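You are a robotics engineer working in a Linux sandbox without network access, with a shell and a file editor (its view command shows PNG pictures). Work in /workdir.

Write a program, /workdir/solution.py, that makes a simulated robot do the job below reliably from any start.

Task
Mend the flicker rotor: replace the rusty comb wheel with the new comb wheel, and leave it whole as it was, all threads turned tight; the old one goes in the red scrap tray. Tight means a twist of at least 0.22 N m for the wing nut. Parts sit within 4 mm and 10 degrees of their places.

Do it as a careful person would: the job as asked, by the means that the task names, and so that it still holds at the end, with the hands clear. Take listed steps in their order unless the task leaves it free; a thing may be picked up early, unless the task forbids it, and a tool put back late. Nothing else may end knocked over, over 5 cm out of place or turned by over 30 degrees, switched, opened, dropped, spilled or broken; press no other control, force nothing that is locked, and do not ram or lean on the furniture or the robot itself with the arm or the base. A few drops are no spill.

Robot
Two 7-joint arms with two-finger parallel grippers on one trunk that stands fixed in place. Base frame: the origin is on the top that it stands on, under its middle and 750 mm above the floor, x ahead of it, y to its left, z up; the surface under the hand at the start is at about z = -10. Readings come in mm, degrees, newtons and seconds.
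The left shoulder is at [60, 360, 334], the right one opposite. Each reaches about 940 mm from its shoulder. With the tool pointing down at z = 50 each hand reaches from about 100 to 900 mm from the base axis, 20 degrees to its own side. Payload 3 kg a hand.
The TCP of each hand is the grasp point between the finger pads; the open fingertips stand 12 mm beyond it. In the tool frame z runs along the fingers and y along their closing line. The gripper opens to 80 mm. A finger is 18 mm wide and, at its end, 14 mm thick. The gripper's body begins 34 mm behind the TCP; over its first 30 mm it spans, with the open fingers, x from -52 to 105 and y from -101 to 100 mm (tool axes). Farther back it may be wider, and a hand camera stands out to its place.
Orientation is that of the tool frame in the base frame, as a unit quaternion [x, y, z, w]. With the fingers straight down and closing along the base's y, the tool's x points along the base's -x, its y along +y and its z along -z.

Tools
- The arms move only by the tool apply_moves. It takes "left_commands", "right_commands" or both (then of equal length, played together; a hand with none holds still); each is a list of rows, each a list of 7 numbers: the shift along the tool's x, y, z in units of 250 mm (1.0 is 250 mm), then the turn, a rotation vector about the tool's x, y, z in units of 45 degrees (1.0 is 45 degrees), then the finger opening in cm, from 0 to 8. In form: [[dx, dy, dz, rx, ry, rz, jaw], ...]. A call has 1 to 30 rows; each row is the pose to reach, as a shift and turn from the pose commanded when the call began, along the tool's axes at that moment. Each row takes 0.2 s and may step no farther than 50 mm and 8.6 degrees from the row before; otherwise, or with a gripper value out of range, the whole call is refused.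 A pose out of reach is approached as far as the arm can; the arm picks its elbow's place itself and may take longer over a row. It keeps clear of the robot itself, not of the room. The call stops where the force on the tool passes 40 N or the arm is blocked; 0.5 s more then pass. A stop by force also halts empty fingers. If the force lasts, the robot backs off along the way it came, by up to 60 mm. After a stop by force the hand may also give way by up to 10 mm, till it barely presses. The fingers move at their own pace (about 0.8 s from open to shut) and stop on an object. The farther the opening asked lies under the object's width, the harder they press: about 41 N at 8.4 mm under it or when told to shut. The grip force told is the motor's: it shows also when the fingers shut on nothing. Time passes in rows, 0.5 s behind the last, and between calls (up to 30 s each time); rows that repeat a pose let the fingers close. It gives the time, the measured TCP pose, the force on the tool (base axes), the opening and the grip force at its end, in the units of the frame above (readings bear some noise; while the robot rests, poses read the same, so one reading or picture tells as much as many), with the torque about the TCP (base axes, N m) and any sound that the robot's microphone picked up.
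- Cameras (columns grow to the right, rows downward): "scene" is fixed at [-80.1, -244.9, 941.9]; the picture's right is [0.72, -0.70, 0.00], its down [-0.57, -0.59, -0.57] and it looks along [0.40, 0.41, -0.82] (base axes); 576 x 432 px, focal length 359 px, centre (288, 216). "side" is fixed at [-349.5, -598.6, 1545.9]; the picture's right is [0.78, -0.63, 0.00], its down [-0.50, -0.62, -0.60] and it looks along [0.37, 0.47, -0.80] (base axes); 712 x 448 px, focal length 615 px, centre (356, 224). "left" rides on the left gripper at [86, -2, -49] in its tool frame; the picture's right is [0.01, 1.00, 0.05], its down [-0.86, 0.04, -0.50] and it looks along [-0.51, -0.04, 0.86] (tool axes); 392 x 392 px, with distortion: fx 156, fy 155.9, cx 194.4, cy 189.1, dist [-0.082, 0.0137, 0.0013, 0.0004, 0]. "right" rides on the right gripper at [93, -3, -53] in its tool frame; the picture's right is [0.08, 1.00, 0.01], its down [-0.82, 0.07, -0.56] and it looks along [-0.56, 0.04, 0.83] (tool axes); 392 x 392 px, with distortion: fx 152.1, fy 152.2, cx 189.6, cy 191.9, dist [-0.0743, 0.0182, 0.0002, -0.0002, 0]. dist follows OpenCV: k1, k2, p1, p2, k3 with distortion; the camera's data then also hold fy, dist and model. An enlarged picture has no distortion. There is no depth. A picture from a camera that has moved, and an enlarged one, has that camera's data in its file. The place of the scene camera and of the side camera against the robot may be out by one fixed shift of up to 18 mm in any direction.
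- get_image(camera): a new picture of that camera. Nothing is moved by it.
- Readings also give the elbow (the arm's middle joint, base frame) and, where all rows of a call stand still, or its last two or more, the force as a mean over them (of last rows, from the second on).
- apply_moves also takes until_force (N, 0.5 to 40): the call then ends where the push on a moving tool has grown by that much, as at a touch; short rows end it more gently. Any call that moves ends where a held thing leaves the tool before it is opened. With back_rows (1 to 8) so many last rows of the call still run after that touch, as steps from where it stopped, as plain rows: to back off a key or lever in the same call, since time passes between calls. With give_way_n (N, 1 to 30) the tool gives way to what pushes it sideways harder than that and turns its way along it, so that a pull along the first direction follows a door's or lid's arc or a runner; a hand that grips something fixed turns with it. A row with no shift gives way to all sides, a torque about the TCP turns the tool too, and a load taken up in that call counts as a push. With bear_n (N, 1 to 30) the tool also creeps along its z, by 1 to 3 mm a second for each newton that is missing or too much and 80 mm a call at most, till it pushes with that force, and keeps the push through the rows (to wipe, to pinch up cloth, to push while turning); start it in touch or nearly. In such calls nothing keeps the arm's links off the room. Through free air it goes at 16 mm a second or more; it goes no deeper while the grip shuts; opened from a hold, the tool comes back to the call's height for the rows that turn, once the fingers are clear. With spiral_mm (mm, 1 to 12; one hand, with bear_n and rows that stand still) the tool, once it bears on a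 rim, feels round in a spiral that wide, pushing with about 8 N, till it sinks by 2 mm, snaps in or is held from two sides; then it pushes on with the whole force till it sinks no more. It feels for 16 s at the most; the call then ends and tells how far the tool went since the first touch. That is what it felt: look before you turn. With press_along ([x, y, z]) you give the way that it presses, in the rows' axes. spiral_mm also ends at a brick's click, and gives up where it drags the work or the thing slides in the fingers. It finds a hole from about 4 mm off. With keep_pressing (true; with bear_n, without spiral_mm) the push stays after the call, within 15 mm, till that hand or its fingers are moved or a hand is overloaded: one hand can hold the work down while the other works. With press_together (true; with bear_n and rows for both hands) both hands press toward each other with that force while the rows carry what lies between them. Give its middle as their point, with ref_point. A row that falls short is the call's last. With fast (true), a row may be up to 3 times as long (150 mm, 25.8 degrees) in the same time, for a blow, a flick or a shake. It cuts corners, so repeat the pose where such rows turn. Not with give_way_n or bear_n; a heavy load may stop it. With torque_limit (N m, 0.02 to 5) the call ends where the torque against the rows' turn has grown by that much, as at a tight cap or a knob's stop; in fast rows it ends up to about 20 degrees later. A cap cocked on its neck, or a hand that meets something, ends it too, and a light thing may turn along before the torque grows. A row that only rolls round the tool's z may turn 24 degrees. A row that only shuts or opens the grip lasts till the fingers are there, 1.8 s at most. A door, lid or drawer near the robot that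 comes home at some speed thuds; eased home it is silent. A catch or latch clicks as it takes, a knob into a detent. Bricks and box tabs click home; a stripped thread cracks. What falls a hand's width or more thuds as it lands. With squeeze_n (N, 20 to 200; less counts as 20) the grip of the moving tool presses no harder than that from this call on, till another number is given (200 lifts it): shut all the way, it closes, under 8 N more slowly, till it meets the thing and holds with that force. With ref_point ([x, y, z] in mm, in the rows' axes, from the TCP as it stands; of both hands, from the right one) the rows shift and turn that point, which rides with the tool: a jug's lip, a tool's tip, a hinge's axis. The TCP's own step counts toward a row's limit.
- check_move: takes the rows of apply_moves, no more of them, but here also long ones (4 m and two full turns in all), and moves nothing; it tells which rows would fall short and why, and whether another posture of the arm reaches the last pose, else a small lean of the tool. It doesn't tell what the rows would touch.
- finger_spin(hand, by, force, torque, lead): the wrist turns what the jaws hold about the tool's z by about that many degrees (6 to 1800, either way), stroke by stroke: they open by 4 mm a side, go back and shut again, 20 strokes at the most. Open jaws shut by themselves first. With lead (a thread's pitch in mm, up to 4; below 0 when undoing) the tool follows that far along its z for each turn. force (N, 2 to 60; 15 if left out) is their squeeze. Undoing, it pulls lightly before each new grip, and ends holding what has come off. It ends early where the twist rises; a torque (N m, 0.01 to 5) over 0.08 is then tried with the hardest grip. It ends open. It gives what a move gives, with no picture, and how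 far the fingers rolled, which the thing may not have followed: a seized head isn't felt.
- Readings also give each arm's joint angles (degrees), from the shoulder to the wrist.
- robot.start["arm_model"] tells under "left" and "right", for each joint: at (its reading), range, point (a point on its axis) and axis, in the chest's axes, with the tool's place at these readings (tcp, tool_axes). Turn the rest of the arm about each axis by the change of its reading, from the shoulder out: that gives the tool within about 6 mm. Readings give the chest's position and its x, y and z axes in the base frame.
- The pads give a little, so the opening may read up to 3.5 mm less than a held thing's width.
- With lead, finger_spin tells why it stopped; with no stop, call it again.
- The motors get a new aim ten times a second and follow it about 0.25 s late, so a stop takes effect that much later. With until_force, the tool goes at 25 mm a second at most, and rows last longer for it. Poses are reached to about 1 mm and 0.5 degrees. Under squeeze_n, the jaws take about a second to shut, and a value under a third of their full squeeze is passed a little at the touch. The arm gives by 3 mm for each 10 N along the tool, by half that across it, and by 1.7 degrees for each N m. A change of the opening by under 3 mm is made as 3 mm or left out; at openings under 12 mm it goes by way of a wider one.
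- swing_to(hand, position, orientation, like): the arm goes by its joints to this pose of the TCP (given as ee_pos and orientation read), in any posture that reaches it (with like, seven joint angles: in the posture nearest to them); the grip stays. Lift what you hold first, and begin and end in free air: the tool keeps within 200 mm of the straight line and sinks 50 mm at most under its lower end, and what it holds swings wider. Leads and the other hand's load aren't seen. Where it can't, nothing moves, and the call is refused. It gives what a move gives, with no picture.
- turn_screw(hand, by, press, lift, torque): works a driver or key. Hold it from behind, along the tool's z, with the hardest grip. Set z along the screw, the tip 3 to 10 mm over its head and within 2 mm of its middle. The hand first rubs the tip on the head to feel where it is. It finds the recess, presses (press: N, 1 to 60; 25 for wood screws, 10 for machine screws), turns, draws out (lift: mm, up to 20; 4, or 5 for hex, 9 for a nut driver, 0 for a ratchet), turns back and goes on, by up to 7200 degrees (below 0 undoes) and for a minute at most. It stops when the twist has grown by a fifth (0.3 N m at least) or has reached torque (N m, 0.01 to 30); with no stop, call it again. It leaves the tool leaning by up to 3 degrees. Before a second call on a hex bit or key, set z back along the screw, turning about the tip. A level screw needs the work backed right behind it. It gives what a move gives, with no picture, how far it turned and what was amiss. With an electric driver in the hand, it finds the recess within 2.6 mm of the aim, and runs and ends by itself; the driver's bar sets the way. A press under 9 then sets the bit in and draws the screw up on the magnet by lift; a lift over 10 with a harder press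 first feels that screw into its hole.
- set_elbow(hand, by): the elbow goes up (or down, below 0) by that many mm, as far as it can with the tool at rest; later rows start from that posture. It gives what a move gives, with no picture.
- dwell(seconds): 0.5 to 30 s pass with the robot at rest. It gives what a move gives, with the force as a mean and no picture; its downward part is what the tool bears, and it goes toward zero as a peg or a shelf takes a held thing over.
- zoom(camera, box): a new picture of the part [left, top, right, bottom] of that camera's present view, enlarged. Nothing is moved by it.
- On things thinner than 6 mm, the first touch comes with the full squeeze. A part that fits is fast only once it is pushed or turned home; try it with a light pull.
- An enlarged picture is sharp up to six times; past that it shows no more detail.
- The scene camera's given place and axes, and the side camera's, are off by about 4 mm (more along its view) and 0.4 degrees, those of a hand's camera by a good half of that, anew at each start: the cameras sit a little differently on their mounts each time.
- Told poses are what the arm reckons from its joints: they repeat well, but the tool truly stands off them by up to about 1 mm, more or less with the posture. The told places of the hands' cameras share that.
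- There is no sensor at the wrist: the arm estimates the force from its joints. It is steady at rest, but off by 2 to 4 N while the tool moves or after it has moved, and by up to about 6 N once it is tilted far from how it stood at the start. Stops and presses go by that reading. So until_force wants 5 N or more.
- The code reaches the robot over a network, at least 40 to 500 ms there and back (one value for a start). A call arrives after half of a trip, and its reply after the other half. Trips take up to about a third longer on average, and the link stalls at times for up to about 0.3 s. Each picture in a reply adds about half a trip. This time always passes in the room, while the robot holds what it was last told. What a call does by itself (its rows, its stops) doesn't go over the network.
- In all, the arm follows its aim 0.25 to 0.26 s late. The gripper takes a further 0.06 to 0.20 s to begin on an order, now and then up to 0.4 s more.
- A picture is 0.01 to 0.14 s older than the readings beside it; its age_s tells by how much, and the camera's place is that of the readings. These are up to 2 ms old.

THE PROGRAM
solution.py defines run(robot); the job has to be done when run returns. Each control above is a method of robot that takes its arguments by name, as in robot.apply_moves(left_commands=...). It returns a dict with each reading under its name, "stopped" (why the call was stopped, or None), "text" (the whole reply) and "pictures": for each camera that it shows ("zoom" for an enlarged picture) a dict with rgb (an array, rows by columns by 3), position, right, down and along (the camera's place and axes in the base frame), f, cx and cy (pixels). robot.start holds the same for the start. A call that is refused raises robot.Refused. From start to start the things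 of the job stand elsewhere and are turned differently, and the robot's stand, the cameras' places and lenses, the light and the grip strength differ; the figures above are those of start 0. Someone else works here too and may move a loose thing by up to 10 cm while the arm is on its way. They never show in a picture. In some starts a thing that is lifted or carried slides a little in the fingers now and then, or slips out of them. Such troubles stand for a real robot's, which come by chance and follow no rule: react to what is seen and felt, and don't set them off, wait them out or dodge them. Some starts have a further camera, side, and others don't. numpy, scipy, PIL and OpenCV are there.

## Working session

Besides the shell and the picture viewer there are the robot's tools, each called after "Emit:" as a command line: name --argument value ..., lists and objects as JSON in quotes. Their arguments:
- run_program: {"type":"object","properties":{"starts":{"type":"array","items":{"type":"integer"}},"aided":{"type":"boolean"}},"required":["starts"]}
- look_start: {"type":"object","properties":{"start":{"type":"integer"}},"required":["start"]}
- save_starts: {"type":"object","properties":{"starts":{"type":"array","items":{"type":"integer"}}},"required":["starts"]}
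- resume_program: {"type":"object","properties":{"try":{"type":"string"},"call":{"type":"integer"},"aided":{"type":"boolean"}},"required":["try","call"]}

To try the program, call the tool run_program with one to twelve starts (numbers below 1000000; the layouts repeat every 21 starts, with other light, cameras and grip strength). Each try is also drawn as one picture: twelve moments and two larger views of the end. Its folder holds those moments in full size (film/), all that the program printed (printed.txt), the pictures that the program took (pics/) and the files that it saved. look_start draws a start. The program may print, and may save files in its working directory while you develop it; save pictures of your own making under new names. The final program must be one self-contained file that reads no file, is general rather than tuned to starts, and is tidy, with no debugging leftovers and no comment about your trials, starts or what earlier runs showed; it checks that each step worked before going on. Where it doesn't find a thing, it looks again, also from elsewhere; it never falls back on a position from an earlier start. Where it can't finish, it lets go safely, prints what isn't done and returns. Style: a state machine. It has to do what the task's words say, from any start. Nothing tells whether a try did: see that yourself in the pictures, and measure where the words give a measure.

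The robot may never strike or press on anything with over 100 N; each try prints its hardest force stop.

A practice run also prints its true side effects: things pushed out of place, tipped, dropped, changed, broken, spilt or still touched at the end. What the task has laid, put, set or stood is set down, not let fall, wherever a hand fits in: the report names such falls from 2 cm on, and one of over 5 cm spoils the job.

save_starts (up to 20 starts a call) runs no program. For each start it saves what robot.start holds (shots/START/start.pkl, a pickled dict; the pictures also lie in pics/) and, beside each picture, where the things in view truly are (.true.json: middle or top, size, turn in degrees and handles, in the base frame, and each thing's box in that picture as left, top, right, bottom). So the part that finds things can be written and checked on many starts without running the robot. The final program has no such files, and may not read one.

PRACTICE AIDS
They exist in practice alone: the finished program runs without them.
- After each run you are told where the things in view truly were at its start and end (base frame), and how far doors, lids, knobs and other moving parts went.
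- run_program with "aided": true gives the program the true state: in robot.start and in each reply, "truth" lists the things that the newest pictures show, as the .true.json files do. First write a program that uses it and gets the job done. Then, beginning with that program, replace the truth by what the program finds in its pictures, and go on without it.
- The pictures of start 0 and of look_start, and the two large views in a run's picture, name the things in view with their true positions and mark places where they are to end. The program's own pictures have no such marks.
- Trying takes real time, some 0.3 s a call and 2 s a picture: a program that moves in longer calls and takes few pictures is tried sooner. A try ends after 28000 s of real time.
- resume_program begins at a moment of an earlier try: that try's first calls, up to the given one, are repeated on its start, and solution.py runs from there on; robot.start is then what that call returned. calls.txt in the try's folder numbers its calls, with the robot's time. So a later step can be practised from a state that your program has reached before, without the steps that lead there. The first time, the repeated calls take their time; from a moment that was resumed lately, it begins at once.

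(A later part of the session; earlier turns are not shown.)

```bash
cd /workdir; ls dev dev/src runs; wc -l dev/src/*; cat dev/src/00_head.py dev/src/10_shapes.py
```

```text
dev:
ba.pkl
base.py
build.py
ed.py
lib.py
m.png
mont.py
src
sv.py
t1.py
t2.py
t3.py
truth.py
wrap.py
x1.py

dev/src:
00_head.py
10_shapes.py
20_vision.py
25_finding.py
30_arm.py
40_bench.py
50_mend.py

runs:
002_start1
003_start1
004_start1
005_start1
006_start1
007_start1
009_start2
010_start0
010_start10
010_start15
010_start17
010_start3
010_start4
010_start7
010_start8
011_start1
012_start7
014_start7
015_start0
015_start10
015_start12
015_start15
015_start17
015_start18
015_start2
015_start4
015_start5
015_start6
015_start8
015_start9
016_start1
017_start2
017_start7
   91 dev/src/00_head.py
  100 dev/src/10_shapes.py
  204 dev/src/20_vision.py
  200 dev/src/25_finding.py
  150 dev/src/30_arm.py
  177 dev/src/40_bench.py
  501 dev/src/50_mend.py
 1423 total
"""Mends the flicker rotor: swaps the rusty comb wheel for the new one.

The right arm does the work and finds everything with its own camera, by fitting
edge models of the parts to the pictures. The job is a state machine (class Mend).
Units are mm, degrees, N and N m; places are in the robot's base frame.
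"""
from collections import Counter
from dataclasses import dataclass, replace
from enum import Enum, auto

import cv2
import numpy as np
from scipy import ndimage
from scipy.spatial import ConvexHull
from scipy.spatial.transform import Rotation

UP = np.array([0.0, 0.0, 1.0])
OPEN, SHUT, EMPTY_BELOW = 80.0, 0.0, 10.0   # finger openings
FAINT, CLEAR = 0.3, 0.42                    # scores of a model against a picture
YAWS = range(-90, 301, 15)


class Trouble(Exception):
    """A step did not go as planned."""


def turn(axis, degrees):
    """The matrix of a turn about the axis 'x', 'y' or 'z'."""
    return Rotation.from_euler(axis, degrees, degrees=True).as_matrix()


def twist(vector):
    """The matrix of a rotation vector given in degrees."""
    return Rotation.from_rotvec(vector, degrees=True).as_matrix()


def wrap(angle, period=360.0):
    return (angle + period / 2) % period - period / 2


def bearing(vector):
    return float(np.degrees(np.arctan2(vector[1], vector[0])))


def apart(a, b):
    """The level distance between two places."""
    return float(np.hypot(a[0] - b[0], a[1] - b[1]))


def at_height(place, z):
    return np.array([place[0], place[1], z], float)


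def box_corners(x, y, z):
    return np.array([[a, b, c] for a in x for b in y for c in z], float)


@dataclass(frozen=True)
class Pose:
    """Where a part is: the middle of its foot, its axes, and its size against its model."""
    pos: np.ndarray
    rot: np.ndarray
    scale: float = 1.0

    def apply(self, points):
        return self.pos + self.scale * np.asarray(points, float) @ self.rot.T

    def local(self, points):
        return (points - self.pos) @ self.rot / self.scale

    def carry(self, other):
        """A pose given in this one's axes, in the base frame."""
        return Pose(self.apply(other.pos), self.rot @ other.rot, other.scale)

    def relative(self, other):
        """A pose given in the base frame, in this one's axes."""
        return Pose(self.local(other.pos), self.rot.T @ other.rot, other.scale)

    def moved(self, step):
        """The pose after a step of x, y, z, turns about x, y, z, and percent of size."""
        return Pose(self.pos + step[:3], twist(step[3:6]) @ self.rot, self.scale + step[6] / 100)

    @property
    def yaw(self):
        return bearing(self.rot[:, 0])

    @property
    def tilt(self):
        return float(np.degrees(np.arccos(np.clip(self.rot[2, 2], -1, 1))))


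# ---------------------------------------------------------------- models of the parts
# Proportions for a comb wheel 96 mm across; the true size is measured on the rotor.

def circle(radius, z, count):
    """Edge points of a level circle, as rows of place and direction."""
    a = (np.arange(count) + 0.5) * 2 * np.pi / count
    return np.stack([radius * np.cos(a), radius * np.sin(a), z + 0 * a, -np.sin(a), np.cos(a), 0 * a], 1)


def polyline(corners, gap):
    """Edge points along a chain of straight edges."""
    corners, rows = np.array(corners, float), []
    for a, b in zip(corners, corners[1:]):
        length = np.linalg.norm(b - a)
        count = max(2, round(length / gap))
        rows += [[*(a + (b - a) * (k + 0.5) / count), *((b - a) / length)] for k in range(count)]
    return np.array(rows)


def all_round(edges, count):
    turns = [turn('z', 360 * k / count) for k in range(count)]
    return np.vstack([np.hstack([edges[:, :3] @ t.T, edges[:, 3:] @ t.T]) for t in turns])


def square(half, z):
    return all_round(polyline([[half, 1 - half, z], [half, half - 1, z]], 1.7), 4)


@dataclass(frozen=True, eq=False)
class Shape:
    """A part's sharp edges, and what may hide them: drums (radius, foot, top) and convex blocks (face planes)."""
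    edges: np.ndarray
    drums: tuple
    blocks: tuple = ()

    def seen_from(self, eye):
        """The edges and outlines that show to an eye, all in the shape's own axes."""
        rows = [self.edges]
        for radius, foot, top in self.drums:
            away = np.hypot(eye[0], eye[1])
            if away > 2 * radius and top - foot > 8:
                for a in np.arctan2(eye[1], eye[0]) + np.array([-1, 1]) * np.arccos(radius / away):
                    x, y = radius * np.cos(a), radius * np.sin(a)
                    rows.append(polyline([[x, y, foot], [x, y, top]], 4))
        edges = np.vstack(rows)
        ray = eye - edges[:, :3]
        ray /= np.linalg.norm(ray, axis=1, keepdims=True)
        probes = edges[:, None, :3] + ray[:, None] * np.geomspace(1, 50, 18)[:, None]
        reach, height = np.hypot(probes[..., 0], probes[..., 1]), probes[..., 2]
        hidden = np.zeros(len(edges), bool)
        for radius, foot, top in self.drums:
            hidden |= ((reach < radius - 0.15) & (height > foot) & (height < top - 0.1)).any(1)
        for faces in self.blocks:
            hidden |= (probes @ faces[:, :3].T + faces[:, 3] < -0.15).all(2).any(1)
        return edges[~hidden]


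@dataclass(frozen=True, eq=False)
class Kind:
    """A kind of part, and how it is gripped."""
    shape: Shape
    radius: float       # over all
    height: float       # over all
    waist: float        # the radius that the fingers hold
    tip: float          # how far over its foot the fingers end
    period: float       # the turn after which its outline repeats; 0 if it is round


TINE_R, TINE_HALF, TINE_H = 48.0, 2.9, 1.5
HUB_R, HUB_H, BORE_HALF = 15.3, 15.3, 6.0
SPACER_R, SPACER_H = 13.9, 11.6
DISC_R, DISC_H = 18.2, 5.8
BOSS_R, BOSS_H, HOLE_R = 8.6, 11.6, 4.0
WING, WING_HALF = [(8.5, 2.7), (15.6, 3.7), (21.0, 13.5), (19.0, 20.8), (11.4, 20.0), (7.0, BOSS_H)], 1.8
STUD_R, SHAFT_R, BASE_R, BASE_H = 3.6, 7.8, 70.0, 18.0
TOP_SEAT, SHOULDER, STUD_TOP = 111.5, 14.5, 31.5    # over the table; the last two over the top seat
PITCH = 1.25

TINES = all_round(polyline([[17, -TINE_HALF, TINE_H], [TINE_R, -TINE_HALF, TINE_H],
                            [TINE_R, TINE_HALF, TINE_H], [17, TINE_HALF, TINE_H]], 7), 12)
WING_FACES = [[[[end * x, side * WING_HALF, z] for x, z in WING] for side in (-1, 1)] for end in (-1, 1)]
HUB = ((HUB_R, 0, HUB_H),)
BORE = Shape(square(BORE_HALF, HUB_H), ())
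CROWN = Shape(np.vstack([TINES, circle(DISC_R, HUB_H, 48), circle(DISC_R, HUB_H + DISC_H, 48)]),
              HUB + ((DISC_R, HUB_H, HUB_H + DISC_H), (BOSS_R, HUB_H + DISC_H, HUB_H + DISC_H + BOSS_H)))

WHEEL = Kind(Shape(np.vstack([TINES, circle(HUB_R, HUB_H, 40), BORE.edges]), HUB),
             radius=TINE_R, height=HUB_H, waist=HUB_R, tip=4.0, period=30)
SPACER = Kind(Shape(np.vstack([circle(SPACER_R, SPACER_H, 40), circle(SPACER_R, 0, 40), circle(BOSS_R, SPACER_H, 28)]),
                    ((SPACER_R, 0, SPACER_H),)),
              radius=SPACER_R, height=SPACER_H, waist=SPACER_R, tip=2.5, period=0)
DISC = Kind(Shape(np.vstack([circle(DISC_R, DISC_H, 48), circle(DISC_R, 0, 48), circle(HOLE_R, DISC_H, 12)]),
                  ((DISC_R, 0, DISC_H),)),
            radius=DISC_R, height=DISC_H, waist=DISC_R, tip=0.5, period=0)
NUT = Kind(Shape(np.vstack([circle(BOSS_R, BOSS_H, 28), circle(BOSS_R, 0, 28), circle(HOLE_R, BOSS_H, 16),
                            *(polyline(face, 3) for wing in WING_FACES for face in wing)]),
                 ((BOSS_R, 0, BOSS_H),), tuple(ConvexHull(np.vstack(wing)).equations for wing in WING_FACES)),
           radius=21.0, height=21.0, waist=BOSS_R, tip=3.0, period=180)
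```

```bash
cd /workdir; cat dev/src/20_vision.py dev/src/25_finding.py
```

```text
# ---------------------------------------------------------------- seeing

class View:
    """A picture of the hand camera, with the tool's pose and the picture's edge directions."""

    def __init__(self, picture, tool, jaw, mount):
        self.rgb = picture['rgb'].astype(np.float32)
        self.size = np.array(self.rgb.shape[1::-1])
        self.focal = np.array([picture['f'], picture.get('fy') or picture['f']])
        self.centre = np.array([picture['cx'], picture['cy']]) - 0.5
        self.dist = picture.get('dist')
        self.tool = tool
        self.told_eye = np.array(picture['position'], float)
        self.told_axes = np.array([picture['right'], picture['down'], picture['along']], float).T
        self.set_mount(mount)

        smooth = cv2.GaussianBlur(np.sqrt(self.rgb + 8) * 20, (0, 0), 1.0)
        gx, gy = cv2.Sobel(smooth, -1, 1, 0) / 8, cv2.Sobel(smooth, -1, 0, 1) / 8
        xx, yy, xy = (gx * gx).mean(2), (gy * gy).mean(2), (gx * gy).mean(2)
        self.noise = max(0.5, 2.0 * float(np.sqrt(np.percentile(xx + yy, 35))))
        self.tensor = np.dstack([xx, yy, xy])
        self.field = np.dstack([xx - yy, 2 * xy]) / (xx + yy + self.noise ** 2)[..., None]
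        self.open = self._beside_hand(jaw)
        self.field[~self.open] = 0

    def set_mount(self, mount):
        """Corrects the camera's told place by a shift and a turn in the tool's axes."""
        self.eye = self.told_eye + self.tool.rot @ mount[:3]
        self.axes = twist(self.tool.rot @ mount[3:]) @ self.told_axes

    def _beside_hand(self, jaw):
        """The pixels that the hand's own fingers and body leave open."""
        blocks = []
        for side in (-1, 1):
            tip = box_corners((-10, 10), (side * (jaw / 2 - 0.5), side * (jaw / 2 + 15)), (-12, 13))
            root = box_corners((-12, 12), (side * (jaw / 2 + 10), side * (jaw / 2 + 32)), (-34,))
            blocks += [tip, np.vstack([tip[tip[:, 2] < 0], root])]
        mask = np.ones(self.rgb.shape[:2], np.uint8)
        for block in blocks:
            pixels = np.clip(self.project(self.tool.apply(block)), -20000, 20000)
            cv2.fillConvexPoly(mask, cv2.convexHull(pixels.astype(np.int32)), 0)
        rows, columns = np.mgrid[0:self.size[1]:4, 0:self.size[0]:4]
        rays = self.rays(np.stack([columns.ravel(), rows.ravel()], 1)) @ self.tool.rot
        eye = self.tool.local(self.eye)
        under_body = rays[:, 2] * (eye[0] - 19) > -rays[:, 0] * (-33 - eye[2])
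        under_body = cv2.resize(under_body.reshape(rows.shape).astype(np.uint8), tuple(self.size))
        return (mask & under_body).astype(bool)

    def project(self, points):
        local = (np.asarray(points, float) - self.eye) @ self.axes
        flat = local[..., :2] / np.maximum(local[..., 2:], 1.0)
        if self.dist is not None:
            k1, k2, p1, p2, k3 = self.dist
            x, y = flat[..., 0], flat[..., 1]
            r2 = np.minimum(x * x + y * y, 4.0)
            gain = 1 + r2 * (k1 + r2 * (k2 + r2 * k3))
            flat = np.stack([x * gain + 2 * p1 * x * y + p2 * (r2 + 2 * x * x),
                             y * gain + 2 * p2 * x * y + p1 * (r2 + 2 * y * y)], -1)
        return self.centre + self.focal * flat

    def rays(self, pixels):
        flat = (np.atleast_2d(pixels) - self.centre) / self.focal
        if self.dist is not None:
            flat = cv2.undistortPoints(flat[:, None], np.eye(3), np.array(self.dist, float))[:, 0]
        return np.column_stack([flat, np.ones(len(flat))]) @ self.axes.T

    def on_level(self, pixels, z):
        """Where the pixels' rays meet the height z."""
        rays = self.rays(pixels)
        return self.eye + rays * (z - self.eye[2]) / np.minimum(rays[:, 2:], -0.05)

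    def shows(self, pixels):
        inside = ((pixels > 2) & (pixels < self.size - 3)).all(-1)
        index = np.where(inside[..., None], pixels + 0.5, 0).astype(int)
        return inside & self.open[index[..., 1], index[..., 0]]

    @staticmethod
    def sample(layer, pixels):
        grid = pixels.astype(np.float32).reshape(len(pixels), -1, 2)
        values = cv2.remap(layer, grid, None, cv2.INTER_LINEAR, borderMode=cv2.BORDER_REPLICATE)
        return values.reshape(*pixels.shape[:-1], -1)

    def tints(self, points):
        """The colour at the points, as logarithms of red to green, blue to green and green; NaN where unseen."""
        pixels = self.project(points)
        red, green, blue = np.moveaxis(np.log(self.sample(cv2.GaussianBlur(self.rgb, (0, 0), 0.8), pixels) + 6), -1, 0)
        return np.where(self.shows(pixels)[..., None], np.stack([red - green, blue - green, green], -1), np.nan)

    def outline(self, shape, pose):
        """The shape's unhidden edge points, their pixels, and their normals in the picture."""
        edges = shape.seen_from(pose.local(self.eye))
        pixels = self.project(pose.apply(edges[:, :3]))
        along = self.project(pose.apply(edges[:, :3] + 0.1 * edges[:, 3:])) - pixels
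        along /= np.linalg.norm(along, axis=1, keepdims=True) + 1e-9
        return edges[:, :3], pixels, along[:, ::-1] * [1, -1]

    def score(self, shape, pose):
        """How well the picture's edges agree with the shape at this pose: 0 by chance, 1 at best."""
        _, pixels, normals = self.outline(shape, pose)
        shown = self.shows(pixels)
        if shown.sum() < 8:
            return 0.0
        agree = (self.sample(self.field, pixels[shown]) * doubled(normals[shown])).sum()
        return float(agree / max(shown.sum(), 0.7 * len(shown)))

    def match(self, shape, pose, reach):
        """Pairs the shape's edge points with edges of the picture at most `reach` pixels off."""
        points, pixels, normals = self.outline(shape, pose)
        shown = self.shows(pixels + reach * normals) & self.shows(pixels - reach * normals)
        points, pixels, normals = points[shown], pixels[shown], normals[shown]
        if not len(points):
            return points, pixels, normals, np.zeros(0)
        steps = np.arange(-reach, reach + 0.1, 0.25)
        xx, yy, xy = self.sample(self.tensor, pixels[:, None] + normals[:, None] * steps[:, None]).transpose(2, 0, 1)
        cos, sin = doubled(normals).T[..., None]
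        strength = ndimage.gaussian_filter1d(np.sqrt(np.maximum(0, (xx - yy) * cos + 2 * xy * sin)), 2, axis=1)
        peak = np.zeros(strength.shape, bool)
        peak[:, 1:-1] = (strength[:, 1:-1] >= strength[:, :-2]) & (strength[:, 1:-1] > strength[:, 2:])
        merit = peak * strength / (strength + 3 * self.noise) * np.exp(-0.7 * (steps / reach) ** 2)
        best = merit.argmax(1)
        found = (peak * strength)[np.arange(len(best)), best]
        return points, pixels + normals * steps[best, None], normals, found ** 2 / (found ** 2 + 2 * self.noise ** 2)

    def search(self, shape, guesses, radius, count=4):
        """The best poses for the shape: one of the guesses, shifted on the level by up to `radius`."""
        start, tile = guesses[0].pos, 64
        rim = self.project(start + circle(radius, 0, 24)[:, :3])
        low, high = np.maximum(rim.min(0), 0).astype(int), np.minimum(rim.max(0) + 1, self.size).astype(int)
        pad = int(self.size.max())
        layer = cv2.copyMakeBorder(cv2.GaussianBlur(self.field, (0, 0), 1.0), pad, pad, pad, pad, cv2.BORDER_CONSTANT)
        found = []
        for top in range(low[1], high[1], tile):
            for left in range(low[0], high[0], tile):
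                corner = np.array([left, top])
                span = np.minimum(tile, high - corner)
                middle = corner + span // 2
                anchor = self.on_level(middle, start[2])[0]
                if apart(anchor, self.eye) > 4 * (self.eye[2] - start[2]):
                    continue
                for guess in guesses:
                    _, pixels, normals = self.outline(shape, replace(guess, pos=anchor))
                    offsets = np.rint(pixels - self.project(anchor)).astype(int)
                    near = (np.abs(offsets) < pad).all(1)
                    if near.sum() < 8:
                        continue
                    offsets, first, last = offsets[near], offsets[near].min(0), offsets[near].max(0)
                    stamp = np.zeros((*(last - first + 1)[::-1], 2), np.float32)
                    np.add.at(stamp, tuple((offsets - first).T[::-1]), doubled(normals[near]) / len(near))
                    a, b = pad + corner + first, pad + corner + span + last
                    _, merit, _, where = cv2.minMaxLoc(cv2.matchTemplate(layer[a[1]:b[1], a[0]:b[0]], stamp, cv2.TM_CCORR))
                    found.append((merit, replace(guess, pos=self.on_level(corner + where, start[2])[0])))
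        best = []
        for _, pose in sorted(found, key=lambda item: -item[0]):
            if apart(pose.pos, start) <= 1.5 * radius and all(apart(pose.pos, p.pos) > min(12, radius / 3) for p in best):
                best.append(pose)
                if len(best) == count:
                    break
        return best


def doubled(normals):
    """Unit vectors at twice the normals' angle, so that an edge's two senses are the same."""
    return np.stack([normals[:, 0] ** 2 - normals[:, 1] ** 2, 2 * normals[:, 0] * normals[:, 1]], 1)


def fit(views, shape, pose, slack, mount=None, reaches=(5, 4, 3, 2.5, 2, 2), matches=None):
    """Fits the shape's pose to the views' edges.

    slack tells how far each of x, y, z, the three turns and the size (percent) may be off;
    0 keeps it fixed. If a mount is given, that correction of the camera is fitted too, in place.
    Edges are matched anew in each round, within its reach in pixels, unless matches are given.
    """
    slack = np.array([*slack, *([0] * 6 if mount is None else [3, 3, 3, 0.3, 0.3, 0.3])], float)
    free, state = np.flatnonzero(slack), np.zeros(13)
    if mount is not None:
        state[7:] = mount

    def posed(values):
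        if mount is not None:
            for view in views:
                view.set_mount(values[7:])
        return pose.moved(values)

    def misses(values, pairs):
        now = posed(values)
        return np.concatenate([((view.project(now.apply(points)) - pixels) * normals).sum(1)
                               for view, (points, pixels, normals, _) in zip(views, pairs)])

    for reach in reaches:
        now = posed(state)
        pairs = matches or [view.match(shape, now, reach) for view in views]
        trust = np.concatenate([pair[3] for pair in pairs])
        miss = misses(state, pairs)
        slope = np.stack([(misses(state + 0.01 * np.eye(13)[k], pairs) - miss) / 0.01 for k in free], 1)
        prior, step = 1 / slack[free] ** 2, np.zeros(len(free))
        for _ in range(4):
            weight = trust / (1 + ((miss + slope @ step) / (0.35 * reach)) ** 2)
            step = -np.linalg.solve(slope.T * weight @ slope + np.diag(prior), slope.T @ (weight * miss) + prior * state[free])
        state[free] += step
    if mount is not None:
        mount[:] = state[7:]
    return posed(state)


def upright(place, yaw, scale):
    return Pose(np.array(place, float), turn('z', yaw), scale)


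def variants(pose, turns=(0,), sizes=(1,)):
    """The pose turned about its own axis and resized in all these ways."""
    return [Pose(pose.pos, pose.rot @ turn('z', angle), pose.scale * size) for angle in turns for size in sizes]


def best_of(views, shape, poses):
    return max(poses, key=lambda pose: sum(view.score(shape, pose) for view in views))


def sightings(views, shape, guesses, radius, count=3, slack=(9, 9, 0.3, 0, 0, 9, 0)):
    """Where the shape may stand near the guesses, as (score, pose), the best first."""
    found = []
    for view in views:
        for pose in view.search(shape, guesses, radius, count):
            pose = fit([view], shape, pose, slack, reaches=(5, 4, 3, 2))
            found.append((view.score(shape, pose), pose))
    return sorted(found, key=lambda item: -item[0])


def crown_sightings(views, pose, turns, radius):
    return sightings(views, CROWN, variants(pose, turns, (0.95, 1, 1.05)), radius, 2, (9, 9, 0, 0, 0, 9, 3))


def calibrate(views, crown, mount):
    """Fits the rotor's crown and the camera's mount together. Gives the crown and the views that show it."""
    shown, matches = [], []
    for view in views:
        for score, pose in crown_sightings([view], crown, (0,), 16)[:1]:
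            if score > FAINT:
                shown.append(view)
                matches.append(view.match(CROWN, pose, 2))
    if len(shown) < 4:
        raise Trouble('the rotor shows too poorly')
    slack = [9, 9, 9, 0, 0, 5, 4]
    crown = fit(shown, CROWN, crown, slack, mount, (80, 30, 10, 5), matches)
    return fit(shown, CROWN, crown, slack, mount), shown


def with_bore(view, wheel):
    """The wheel's pose, turned by whole tines so that its axes lie along its square bore."""
    return best_of([view], BORE, variants(wheel, (0, 30, 60)))


def on_axis(view, pose, seat):
    """The pose slid along the line of sight to where it comes nearest to the shaft's axis."""
    ray = pose.pos - view.eye
    return replace(pose, pos=view.eye + ray * ((seat.pos - view.eye)[:2] @ ray[:2]) / (ray[:2] @ ray[:2]))


def in_fingers(view, kind, expected):
    """The score and pose of a held part, which may have slid or swung about the fingers' closing line."""
    turns = {WHEEL: range(-12, 13, 3), NUT: range(-42, 43, 7)}.get(kind, (0,))
    score, pose = max(sightings([view], kind.shape, variants(expected, turns), 5, 1, (3, 3, 1, 0, 0, 9, 0)),
                      key=lambda item: item[0], default=(0.0, expected))
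    starts = [pose]
    if score < 0.55:
        for angle in range(-40, 41, 8):
            swing = twist(view.tool.rot[:, 1] * angle)
            pivot = view.tool.apply([0, 0, 6])
            for sunk in (0, 4, 8):
                guess = Pose(pivot + swing @ (expected.pos - pivot) - sunk * UP, swing @ expected.rot, expected.scale)
                starts += view.search(kind.shape, variants(guess, turns), 10, 1)
    starts = sorted(starts, key=lambda start: -view.score(kind.shape, start))[:6]
    swung = best_of([view], kind.shape, [fit([view], kind.shape, start, (5, 5, 5, 8, 8, 8, 0), reaches=(8, 6, 5, 4, 3, 2, 2))
                                         for start in starts])
    gain = view.score(kind.shape, swung) - score
    log('in_fingers', score, gain, swung.pos - pose.pos, swung.tilt)  #DBG
    return (score + gain, swung) if gain > 0.03 else (score, pose)


def redness(views, wheel, above):
    """How red a wheel's tines look where the wheels above it leave them open."""
    points = wheel.apply(all_round(polyline([[19, 0, TINE_H], [31, 0, TINE_H]], 3), 12)[:, :3])
    values = []
    for view in views:
        open_to_eye = (points - wheel.pos)[:, :2] @ (view.eye - wheel.pos)[:2] > 0
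        for cover in above:
            ray = view.eye - points
            x, y, _ = cover.local(points + ray * (cover.pos[2] - wheel.pos[2]) / ray[:, 2:]).T
            beside_tine = np.hypot(x, y) * np.abs(wrap(np.arctan2(y, x), np.pi / 6)) > TINE_HALF + 1
            open_to_eye &= (np.hypot(x, y) > TINE_R + 1) | beside_tine & (np.hypot(x, y) > DISC_R)
        tints = view.tints(points)[open_to_eye]
        values += list(tints[:, 0] - tints[:, 1] / 2)
    return float(np.nanmedian(values))


def behind(view, points, pose, kind):
    """Which of the points a part may hide from the camera."""
    eye, hidden = pose.local(view.eye), False
    rays = pose.local(points) - eye
    for z in (0, kind.height):
        share = (z - eye[2]) / np.minimum(rays[..., 2:], -1e-6)
        hidden |= np.linalg.norm((eye + rays * share)[..., :2], axis=-1) < kind.radius + 5
    return hidden


class Plan:
    """The work area seen from above: a grid of cells on one level."""
    CELL = 4.0
    X, Y = np.mgrid[-40:800:CELL, -700:720:CELL]

    @classmethod
    def cells(cls, z):
        return np.dstack([cls.X, cls.Y, np.full(cls.X.shape, z)])

    @classmethod
    def within(cls, place, radius):
        return np.hypot(cls.X - place[0], cls.Y - place[1]) < radius

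    @classmethod
    def grown(cls, mask, by):
        return cls.distance_to(mask) <= by

    @classmethod
    def distance_to(cls, mask):
        return cls.CELL * np.minimum(cv2.distanceTransform((~mask).astype(np.uint8), cv2.DIST_L2, 5), 1000)

    @classmethod
    def wide(cls, mask, radius):
        """Those parts of a mask in which a circle of this radius has room."""
        return cls.grown(~cls.grown(~mask, radius), radius)

    @classmethod
    def read(cls, layer, points):
        index = np.rint((points[..., :2] - [cls.X[0, 0], cls.Y[0, 0]]) / cls.CELL).astype(int)
        index = np.clip(index, 0, np.array(layer.shape) - 1)
        return layer[index[..., 0], index[..., 1]]


@dataclass(frozen=True)
class Tray:
    pose: Pose
    half: float

    RIM, FLOOR = 32.0, 4.0

    def rim(self):
        inset = self.half - 4
        return self.pose.apply(all_round(polyline([[inset, -inset, self.RIM], [inset, inset, self.RIM]], 9), 4)[:, :3])


class Table:
    """The table top: its height and colour, where it is bare, and how high the big things on it stand."""

    def __init__(self, views, z, rotor):
        self.z = z
        tints = np.array([view.tints(Plan.cells(z)) for view in views])
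        self.tint = np.nanmedian(tints[:, (Plan.X > 150) & (Plan.X < 480) & (np.abs(Plan.Y) < 400)], (0, 1))
        red, blue, light = np.moveaxis(tints - self.tint, -1, 0)
        bare = ((np.hypot(red, blue) < 0.13) & (light > -0.6) & (light < 0.35)).any(0)
        tray = Plan.grown(Plan.wide((red > 0.35).any(0) & ~bare, 12), 10)
        covered = ~bare & ~tray & ~np.isnan(light).all(0) & (Plan.X > 250) & ~Plan.within(rotor, BASE_R + 5)
        self.taken = Plan.wide(~bare & ~tray, 6)

        labels, count = ndimage.label(covered & ((light > 0.2) & (blue - red > 0.1)).any(0))
        leaflet = np.zeros(labels.shape, np.uint8)
        if count:
            biggest = np.argwhere(labels == np.bincount(labels.ravel())[1:].argmax() + 1)
            cv2.fillConvexPoly(leaflet, cv2.convexHull(biggest[:, ::-1].astype(np.int32)), 1)
        leaflet = leaflet.astype(bool) & ~Plan.wide(bare, 16)
        slope = np.minimum(300, 20 + 2.2 * Plan.CELL * np.cumsum(leaflet, 0)) * leaflet
        walls = Plan.grown(Plan.wide(covered & ~leaflet, 56), 30)
        self.heights = z + np.maximum(ndimage.maximum_filter(slope, (5, 17)), 240 * walls)

    def is_bare(self, view, spot, radius, held, kind):
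        """Whether nothing lies round a spot, as far as it shows past a held part."""
        cells = Plan.cells(self.z)[Plan.within(spot, radius)]
        tints = view.tints(cells[~behind(view, cells, held, kind)])
        usual = np.nanmedian(tints, 0)
        red, blue, light = (tints - usual).T
        odd = (np.hypot(red, blue) > 0.18) | (np.abs(light) > 0.6)
        log('bare', odd.sum(), len(cells), len(tints), np.round(usual - self.tint, 2).tolist())  #DBG
        return odd.sum() < 10 and usual[0] < self.tint[0] + 0.3

    def find_tray(self, views, half=None, held=None):
        """The square that covers the red best, and how much of it was seen to be red. Looks past a held wheel."""
        cells, votes = Plan.cells(self.z + Tray.RIM - 2), []
        for view in views:
            red = view.tints(cells)[..., 0] - self.tint[0]
            if held:
                red[behind(view, cells, held, WHEEL)] = np.nan
            votes.append(np.sign(red - 0.3))
        vote = np.nan_to_num(np.fmin.reduce(votes)).astype(np.float32)
        best = (0.0, None)
        for size in [half] if half else np.arange(64, 100, 3):
            x, y = np.mgrid[-36:37, -36:37] * Plan.CELL
            for yaw in range(0, 90, 3):
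                u, v = np.tensordot(turn('z', -yaw)[:2, :2], [x, y], 1)
                stamp = np.clip((size - np.maximum(abs(u), abs(v))) / Plan.CELL + 0.5, 0, 1)
                _, merit, _, (j, i) = cv2.minMaxLoc(cv2.filter2D(vote, -1, stamp, borderType=cv2.BORDER_CONSTANT))
                if merit > best[0]:
                    best = (merit, Tray(upright(at_height(cells[i, j], self.z), yaw, 1.0), size))
        merit, tray = best
        return tray, merit * (Plan.CELL / (2 * tray.half)) ** 2 if tray else 0.0
```

```bash
cd /workdir; cat dev/src/30_arm.py dev/src/40_bench.py
```

```text
# ---------------------------------------------------------------- moving

@dataclass(frozen=True)
class Stance:
    """A pose of the tool: pointing down, turned about the vertical by yaw and about its closing line by lean."""
    pos: np.ndarray
    yaw: float
    lean: float = 0.0

    @property
    def pose(self):
        return Pose(self.pos, turn('z', self.yaw) @ turn('y', 180 + self.lean))

    def raised(self, by):
        return replace(self, pos=self.pos + by * UP)

    def at_height(self, z):
        return replace(self, pos=at_height(self.pos, z))

    def off(self, other):
        """The distance and the angle to another stance."""
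        return np.linalg.norm(other.pos - self.pos), np.hypot(other.yaw - self.yaw, other.lean - self.lean)

    def toward(self, goal, share):
        return Stance(self.pos + (goal.pos - self.pos) * share, self.yaw + (goal.yaw - self.yaw) * share,
                      self.lean + (goal.lean - self.lean) * share)

    def steps_to(self, goal, shift, angle):
        """Stances on the straight way to the goal, no farther apart than this shift and angle."""
        count = max(1, int(np.ceil(max(np.divide(self.off(goal), (shift, angle))))))
        return [self.toward(goal, (k + 1) / count) for k in range(count)]


class Arm:
    """The right arm with its gripper and camera."""

    def __init__(self, robot):
        self.robot, self.reply = robot, robot.start
        model = robot.start['arm_model']['right']
        self.shoulder, self.wrist_range = np.array(model['point'][0]), model['range'][6]
        self.jaw = OPEN
        self.lag = np.zeros(3)      # how far the tool is thought to stand off its commanded place
        self.mount = np.zeros(6)    # the correction of the camera's told place
        self.lens = None            # the last plain view, by which enlarged ones are aimed

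    def read(self, name):
        return np.array(self.reply['right_' + name], float)

    @property
    def width(self):
        return float(self.read('width'))

    @property
    def tool(self):
        return Pose(self.read('ee_pos'), Rotation.from_quat(self.read('orientation')).as_matrix())

    @property
    def stance(self):
        """The measured stance; the wrist's angle tells in which full turn its yaw lies."""
        tool = self.tool
        rough = bearing(tool.pos - self.shoulder) - self.read('joint angles')[6]
        return Stance(tool.pos, rough + wrap(bearing(tool.rot[:, 1]) - 90 - rough), bearing([-tool.rot[2, 2], tool.rot[2, 0]]))

    def yaw_range(self, place):
        """The yaws that the wrist can take over a place."""
        ahead = bearing(place - self.shoulder)
        return ahead - self.wrist_range[1] + 12, ahead - self.wrist_range[0] - 12

    def _rows(self, stances):
        tool = self.tool
        return [[*map(float, tool.local(stance.pos + self.lag) / 250),
                 *map(float, Rotation.from_matrix(tool.rot.T @ stance.pose.rot).as_rotvec(degrees=True) / 45),
                 self.jaw / 10] for stance in stances]

    def play(self, rows, **options):
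        """Plays rows, and tells whether they ran to their end."""
        self.reply = self.robot.apply_moves(right_commands=rows, **options)
        self.lag = np.zeros(3)
        if self.jaw == SHUT and self.width < EMPTY_BELOW:
            raise Trouble('the fingers are empty')
        return not self.reply['stopped']

    def reaches(self, way):
        """Whether the arm can follow these stances, one after the other."""
        stances = [step for a, b in zip([self.stance, *way], way) for step in a.steps_to(b, 250, 60)]
        return 'every row is in reach' in self.robot.check_move(right_commands=self._rows(stances[:30]))['text']

    def advance(self, goal, shift=40.0, **options):
        """Goes straight toward the goal, and tells whether it got there without a stop."""
        while True:
            steps = self.stance.steps_to(goal, shift, 8)
            if not self.play(self._rows(steps[:21]), **options):
                return False
            if max(self.stance.off(steps[:21][-1])) > 8:
                raise Trouble('the arm fell short')
            self.lag = 0.7 * np.clip(self.stance.pos - steps[:21][-1].pos, -0.7, 0.7)
            if len(steps) <= 21:
                return True

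    def go(self, goal, shift=40.0):
        if not self.advance(goal, shift):
            raise Trouble('the arm was stopped on its way')

    def feel(self, goal, shift=2.0, force=6.0):
        """Creeps toward the goal, and tells whether it touched something."""
        return not self.advance(goal, shift, until_force=force)

    def bear(self, stances):
        """Goes through the stances while bearing down lightly."""
        self.play(self._rows(stances), bear_n=5, press_along=(-UP @ self.tool.rot).tolist())

    def wriggle(self, width):
        """Bears down lightly and feels round in a spiral until what it holds sinks."""
        self.play([[0, 0, 0, 0, 0, 0, SHUT]] * 4, bear_n=7, spiral_mm=width, press_along=(-UP @ self.tool.rot).tolist())

    def screw(self, by, step=22.5, **options):
        """Rolls the upright tool along the thread, to the left if above 0. Tells whether nothing stopped it."""
        shares = np.linspace(0, 1, int(np.ceil(abs(by) / step)) + 1)[1:].tolist()
        return self.play([[0, 0, -by * t * PITCH / 360 / 250, 0, 0, -by * t / 45, self.jaw / 10] for t in shares], **options)

    def set_jaw(self, jaw):
        self.jaw = float(min(jaw, OPEN))
        self.play([[0, 0, 0, 0, 0, 0, self.jaw / 10]])

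    def look(self, place=None, radius=None):
        """A view of all that the camera sees, or an enlarged one of a ball round a place."""
        if place is None:
            reply = self.robot.get_image(camera='right')
            self.lens = View(reply['pictures']['right'], self.tool, self.width, self.mount)
            return self.lens
        same_spot = self.lens.tool.apply(self.tool.local(place))
        ray = same_spot - self.lens.eye
        across = np.linalg.svd(ray[None])[2][1:]
        pixels = self.lens.project(same_spot + circle(radius, 0, 12)[:, :2] @ across)
        half = np.clip(np.ptp(pixels, axis=0).mean() / 2, 30, self.lens.size.min() / 2)
        middle = np.clip(self.lens.project(same_spot), half, self.lens.size - half)
        reply = self.robot.zoom(camera='right', box=[int(v) for v in (*(middle - half), *(middle + half))])
        return View(reply['pictures']['zoom'], self.tool, self.width, self.mount)


def park_left_arm(robot):
    """Lifts the left hand and swings it out to its own side, where it leaves the most room."""
    tool = Pose(np.array(robot.start['left_ee_pos']), Rotation.from_quat(robot.start['left_orientation']).as_matrix())
    rise = tool.local(at_height(tool.pos, max(tool.pos[2], 480))) / 250
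    robot.apply_moves(left_commands=[[*map(float, rise * k / 10), 0, 0, 0, OPEN / 10] for k in range(1, 11)])
    aside = Stance(at_height(robot.start['arm_model']['left']['point'][0], 560) + [0, 470, 0], 90)
    robot.swing_to(hand='left', position=aside.pos.tolist(), like=[-90, -10, 0, 100, 0, 90, 0],
                   orientation=Rotation.from_matrix(aside.pose.rot).as_quat().tolist())


# ---------------------------------------------------------------- what stands where

def lattice(x, y, z, gap):
    axes = [np.linspace(a, b, int(np.ceil(abs(b - a) / gap)) + 1) for a, b in (x, y, z)]
    return np.stack(np.meshgrid(*axes), -1).reshape(-1, 3)


HAND = np.vstack([
    lattice((-20, 20), (-15, 15), (-34, -34), 5), lattice((-20, 20), (-102, 102), (-34, -34), 10),
    *(lattice((side * x, side * x), (-102, 102), (z, z), 8)
      for x, z in ((22, -44), (24, -56), (27, -75), (31, -100)) for side in (-1, 1)),
    lattice((-52, -30), (-18, 18), (-80, -42), 10), lattice((76, 108), (-20, 20), (-80, -46), 12),
    *(circle(46, z, 24)[:, :3] for z in range(-110, -300, -45))])
WRIST = np.vstack([circle(60, 0, 16), circle(45, -42, 12), circle(15, -60, 4)])[:, :3]


@dataclass(eq=False)
class Part:
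    name: str
    kind: Kind
    pose: Pose      # where it was last seen or left
    seat: Pose      # its place on the shaft


class Bench:
    """The rotor, the loose parts and the tray, and the room that they leave."""

    def __init__(self, crown, table):
        self.crown, self.table, self.tray = crown, table, None
        self.stud_top = crown.apply([0, 0, STUD_TOP])
        self.shaft_yaw = None
        self.stack, self.loose = [], []
        z = -2 * (HUB_H + SPACER_H)
        for name, kind in (('bottom wheel', WHEEL), ('lower spacer', SPACER), ('middle wheel', WHEEL),
                           ('upper spacer', SPACER), ('top wheel', WHEEL), ('end disc', DISC), ('wing nut', NUT)):
            seat = replace(crown, pos=crown.apply([0, 0, z]))
            self.stack.append(Part(name, kind, seat, seat))
            z += kind.height

    def ground(self, place):
        """The point under a place on the table or on the tray's floor."""
        in_tray = np.abs(self.tray.pose.local(place)[:2]).max() < self.tray.half
        return at_height(place, self.table.z + Tray.FLOOR * in_tray)

    def posts(self, but=None):
        """Upright cylinders that enclose the things, as rows of x, y, top and radius."""
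        size = self.crown.scale
        rows = [(*at_height(self.crown.pos, self.table.z + BASE_H), BASE_R), (*self.stud_top, STUD_R * size),
                (*self.crown.apply([0, 0, SHOULDER]), SHAFT_R * size)]
        for part in self.stack + self.loose:
            if part is not but:
                top = part.pose.pos + part.kind.height * size * UP
                rows.append((*top, part.kind.waist * size))
                rows.append((*(part.pose.pos + 4 * UP if part.kind is WHEEL else top), part.kind.radius * size))
        if self.tray:
            rows += [(*point, 6) for point in self.tray.rim()]
        return np.array(rows)

    def headroom(self, points, margin, but=None):
        """How high each point is over the table, and over the things within the margin round it."""
        x, y, top, radius = self.posts(but).T
        over = np.hypot(points[:, :1] - x, points[:, 1:2] - y) < radius + margin
        ground = np.max([Plan.read(self.table.heights, points + shift) for shift in circle(margin, 0, 5)[:, :3]], 0)
        return points[:, 2] - np.maximum(ground, np.where(over, top, -np.inf).max(1))

    def parking_spots(self, part):
        """Bare places for a part, the roomy ones near the rotor first."""
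        taken = self.table.taken | (self.table.heights > self.table.z + 1)
        for x, y, _, radius in self.posts():
            taken |= Plan.within((x, y), radius)
        if self.tray:
            taken |= Plan.within(self.tray.pose.pos, self.tray.half)
        room = Plan.distance_to(taken) - part.kind.radius
        merit = np.minimum(room, 75) - 0.15 * np.hypot(Plan.X - self.crown.pos[0], Plan.Y - self.crown.pos[1])
        merit -= 0.5 * np.maximum(0, 290 - np.hypot(Plan.X - 60, np.abs(Plan.Y) - 360))
        merit -= 0.5 * np.maximum(0, 240 - Plan.X) + 0.5 * np.maximum(0, Plan.Y - 280)
        merit[(room < 20) | (Plan.X < 150) | (Plan.X > 620) | (np.abs(Plan.Y) > 480)] = -np.inf
        for _ in range(8):
            if merit.max() > -np.inf:
                spot = Plan.cells(self.table.z)[np.unravel_index(merit.argmax(), merit.shape)]
                merit[Plan.within(spot, 60)] = -np.inf
                yield spot


class Pilot:
    """Picks stances that are clear and in reach, and takes the hand and its load there."""

    def __init__(self, arm, bench):
        self.arm, self.bench = arm, bench
        self.held = None    # the part in the fingers
        self.grasp = None   # its pose in the tool's axes

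    def hand(self, stance, jaw):
        """Points that outline the fingers, the hand and the wrist at a stance."""
        tool = stance.pose
        finger = np.vstack([lattice((-9, 9), (jaw / 2, jaw / 2 + 14), (0, 12), 7),
                            lattice((-10, 10), (jaw / 2 + 12, jaw / 2 + 26), (-18, -18), 7)])
        cuff = tool.apply([0, 0, -210])
        inward = tool.local(at_height(self.arm.shoulder, 0)) * [1, 1, 0]
        wrist = cuff + tool.rot @ inward * 88 / np.linalg.norm(inward)
        return np.vstack([tool.apply(np.vstack([HAND, finger, finger * [1, -1, 1]])), wrist + WRIST])

    def headroom(self, stance, jaw, but=None):
        return self.bench.headroom(self.hand(stance, jaw), 2, but).min()

    def _cruising_height(self, corners):
        """The least height of the tool at which hand and load pass well over all things along a way."""
        heights = [corners[0].pos[2], corners[-1].pos[2]]
        for a, b in zip(corners, corners[1:]):
            for stance in a.steps_to(b, 20, 10):
                points = self.hand(stance, max(self.arm.width, self.arm.jaw))
                if self.held:
                    rings = [circle(radius, 0, 16)[:, :3] for radius in np.arange(self.held.kind.radius, 0, -16)]
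                    points = np.vstack([points, stance.pose.carry(self.grasp).apply(np.vstack(rings))])
                heights.append(stance.pos[2] + 10 - self.bench.headroom(points, 15).min())
        return max(heights)

    def way_to(self, goal, then=()):
        """A way up, across and down to the goal, straight or else by the middle of the table; or None."""
        here, middle = self.arm.stance, np.array([340.0, -30.0, 200.0])
        for corners in ([here, goal], [here, replace(here, pos=middle), replace(goal, pos=middle), goal]):
            height = self._cruising_height(corners)
            way = [corner.at_height(height) for corner in corners] + [goal]
            if self.arm.reaches([*way, *then]):
                return way

    def travel(self, goal):
        way = self.way_to(goal)
        if not way:
            raise Trouble('no way leads there')
        for stance in way:
            if max(self.arm.stance.off(stance)) > 3:
                self.arm.go(stance)

    def hover(self, stance):
        """The stance from which the hand comes down to this one, over the stud or over whatever lies loose."""
        on_shaft = apart(stance.pos, self.bench.stud_top) < 30
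        return stance.at_height(max(stance.pos[2] + 15, self.bench.stud_top[2] + 36 if on_shaft else self.bench.table.z + 66))

    def choose(self, stances, jaw, but=None, drop=0.0):
        """The handiest of the stances that is in reach and, raised by `drop` at most, clear; or None."""
        rated, here = [], self.arm.stance
        for stance in stances:
            low, high = self.arm.yaw_range(stance.pos)
            lack = max(0.0, -self.headroom(stance, jaw, but)) if low < stance.yaw < high else np.inf
            if lack <= drop:
                crowded = (self.bench.headroom(self.hand(stance, jaw), 20, but) < 10).sum()
                awkward = abs(stance.yaw - (low + high) / 2) + abs(stance.yaw - here.yaw) / 2
                rated.append((crowded + 5 * lack + awkward / 10, stance.raised(lack), stance))
        for _, lowest, stance in sorted(rated, key=lambda item: item[0]):
            if self.way_to(self.hover(lowest), [lowest]):
                return stance

    def view_of(self, place, radius, distance, yaws=YAWS):
        """Takes the camera to this distance from a place, and gives an enlarged view of it."""
        aim = np.array([90, 0, -51]) + turn('y', -8 if self.held else -22)[:, 2] * distance
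        for lean in (15, 35, -10):
            stances = [Stance(place - Stance(place, yaw, lean).pose.rot @ aim, yaw, lean) for yaw in yaws]
            stance = self.choose(stances, OPEN)
            if stance:
                self.travel(stance)
                return self.arm.look(place, radius)
        raise Trouble('the camera cannot get there')


def gripping(kind, place, yaw, lean):
    """The stance that grips an upright part by its waist. A leaning hand stays back a little, off the shaft."""
    cos, sin = np.cos(np.radians(lean)), np.sin(np.radians(lean))
    return Stance(place + turn('z', yaw) @ [5 * sin, 0, kind.tip + 12 * cos + 9 * abs(sin)], yaw, lean)


def setting(grasp, place, yaw):
    """The stance at this yaw in which a part with this grasp stands upright at the place."""
    stance = Stance(place, yaw, bearing([-grasp.rot[2, 2], grasp.rot[0, 2]]))
    return replace(stance, pos=place - stance.pose.rot @ grasp.pos)
```

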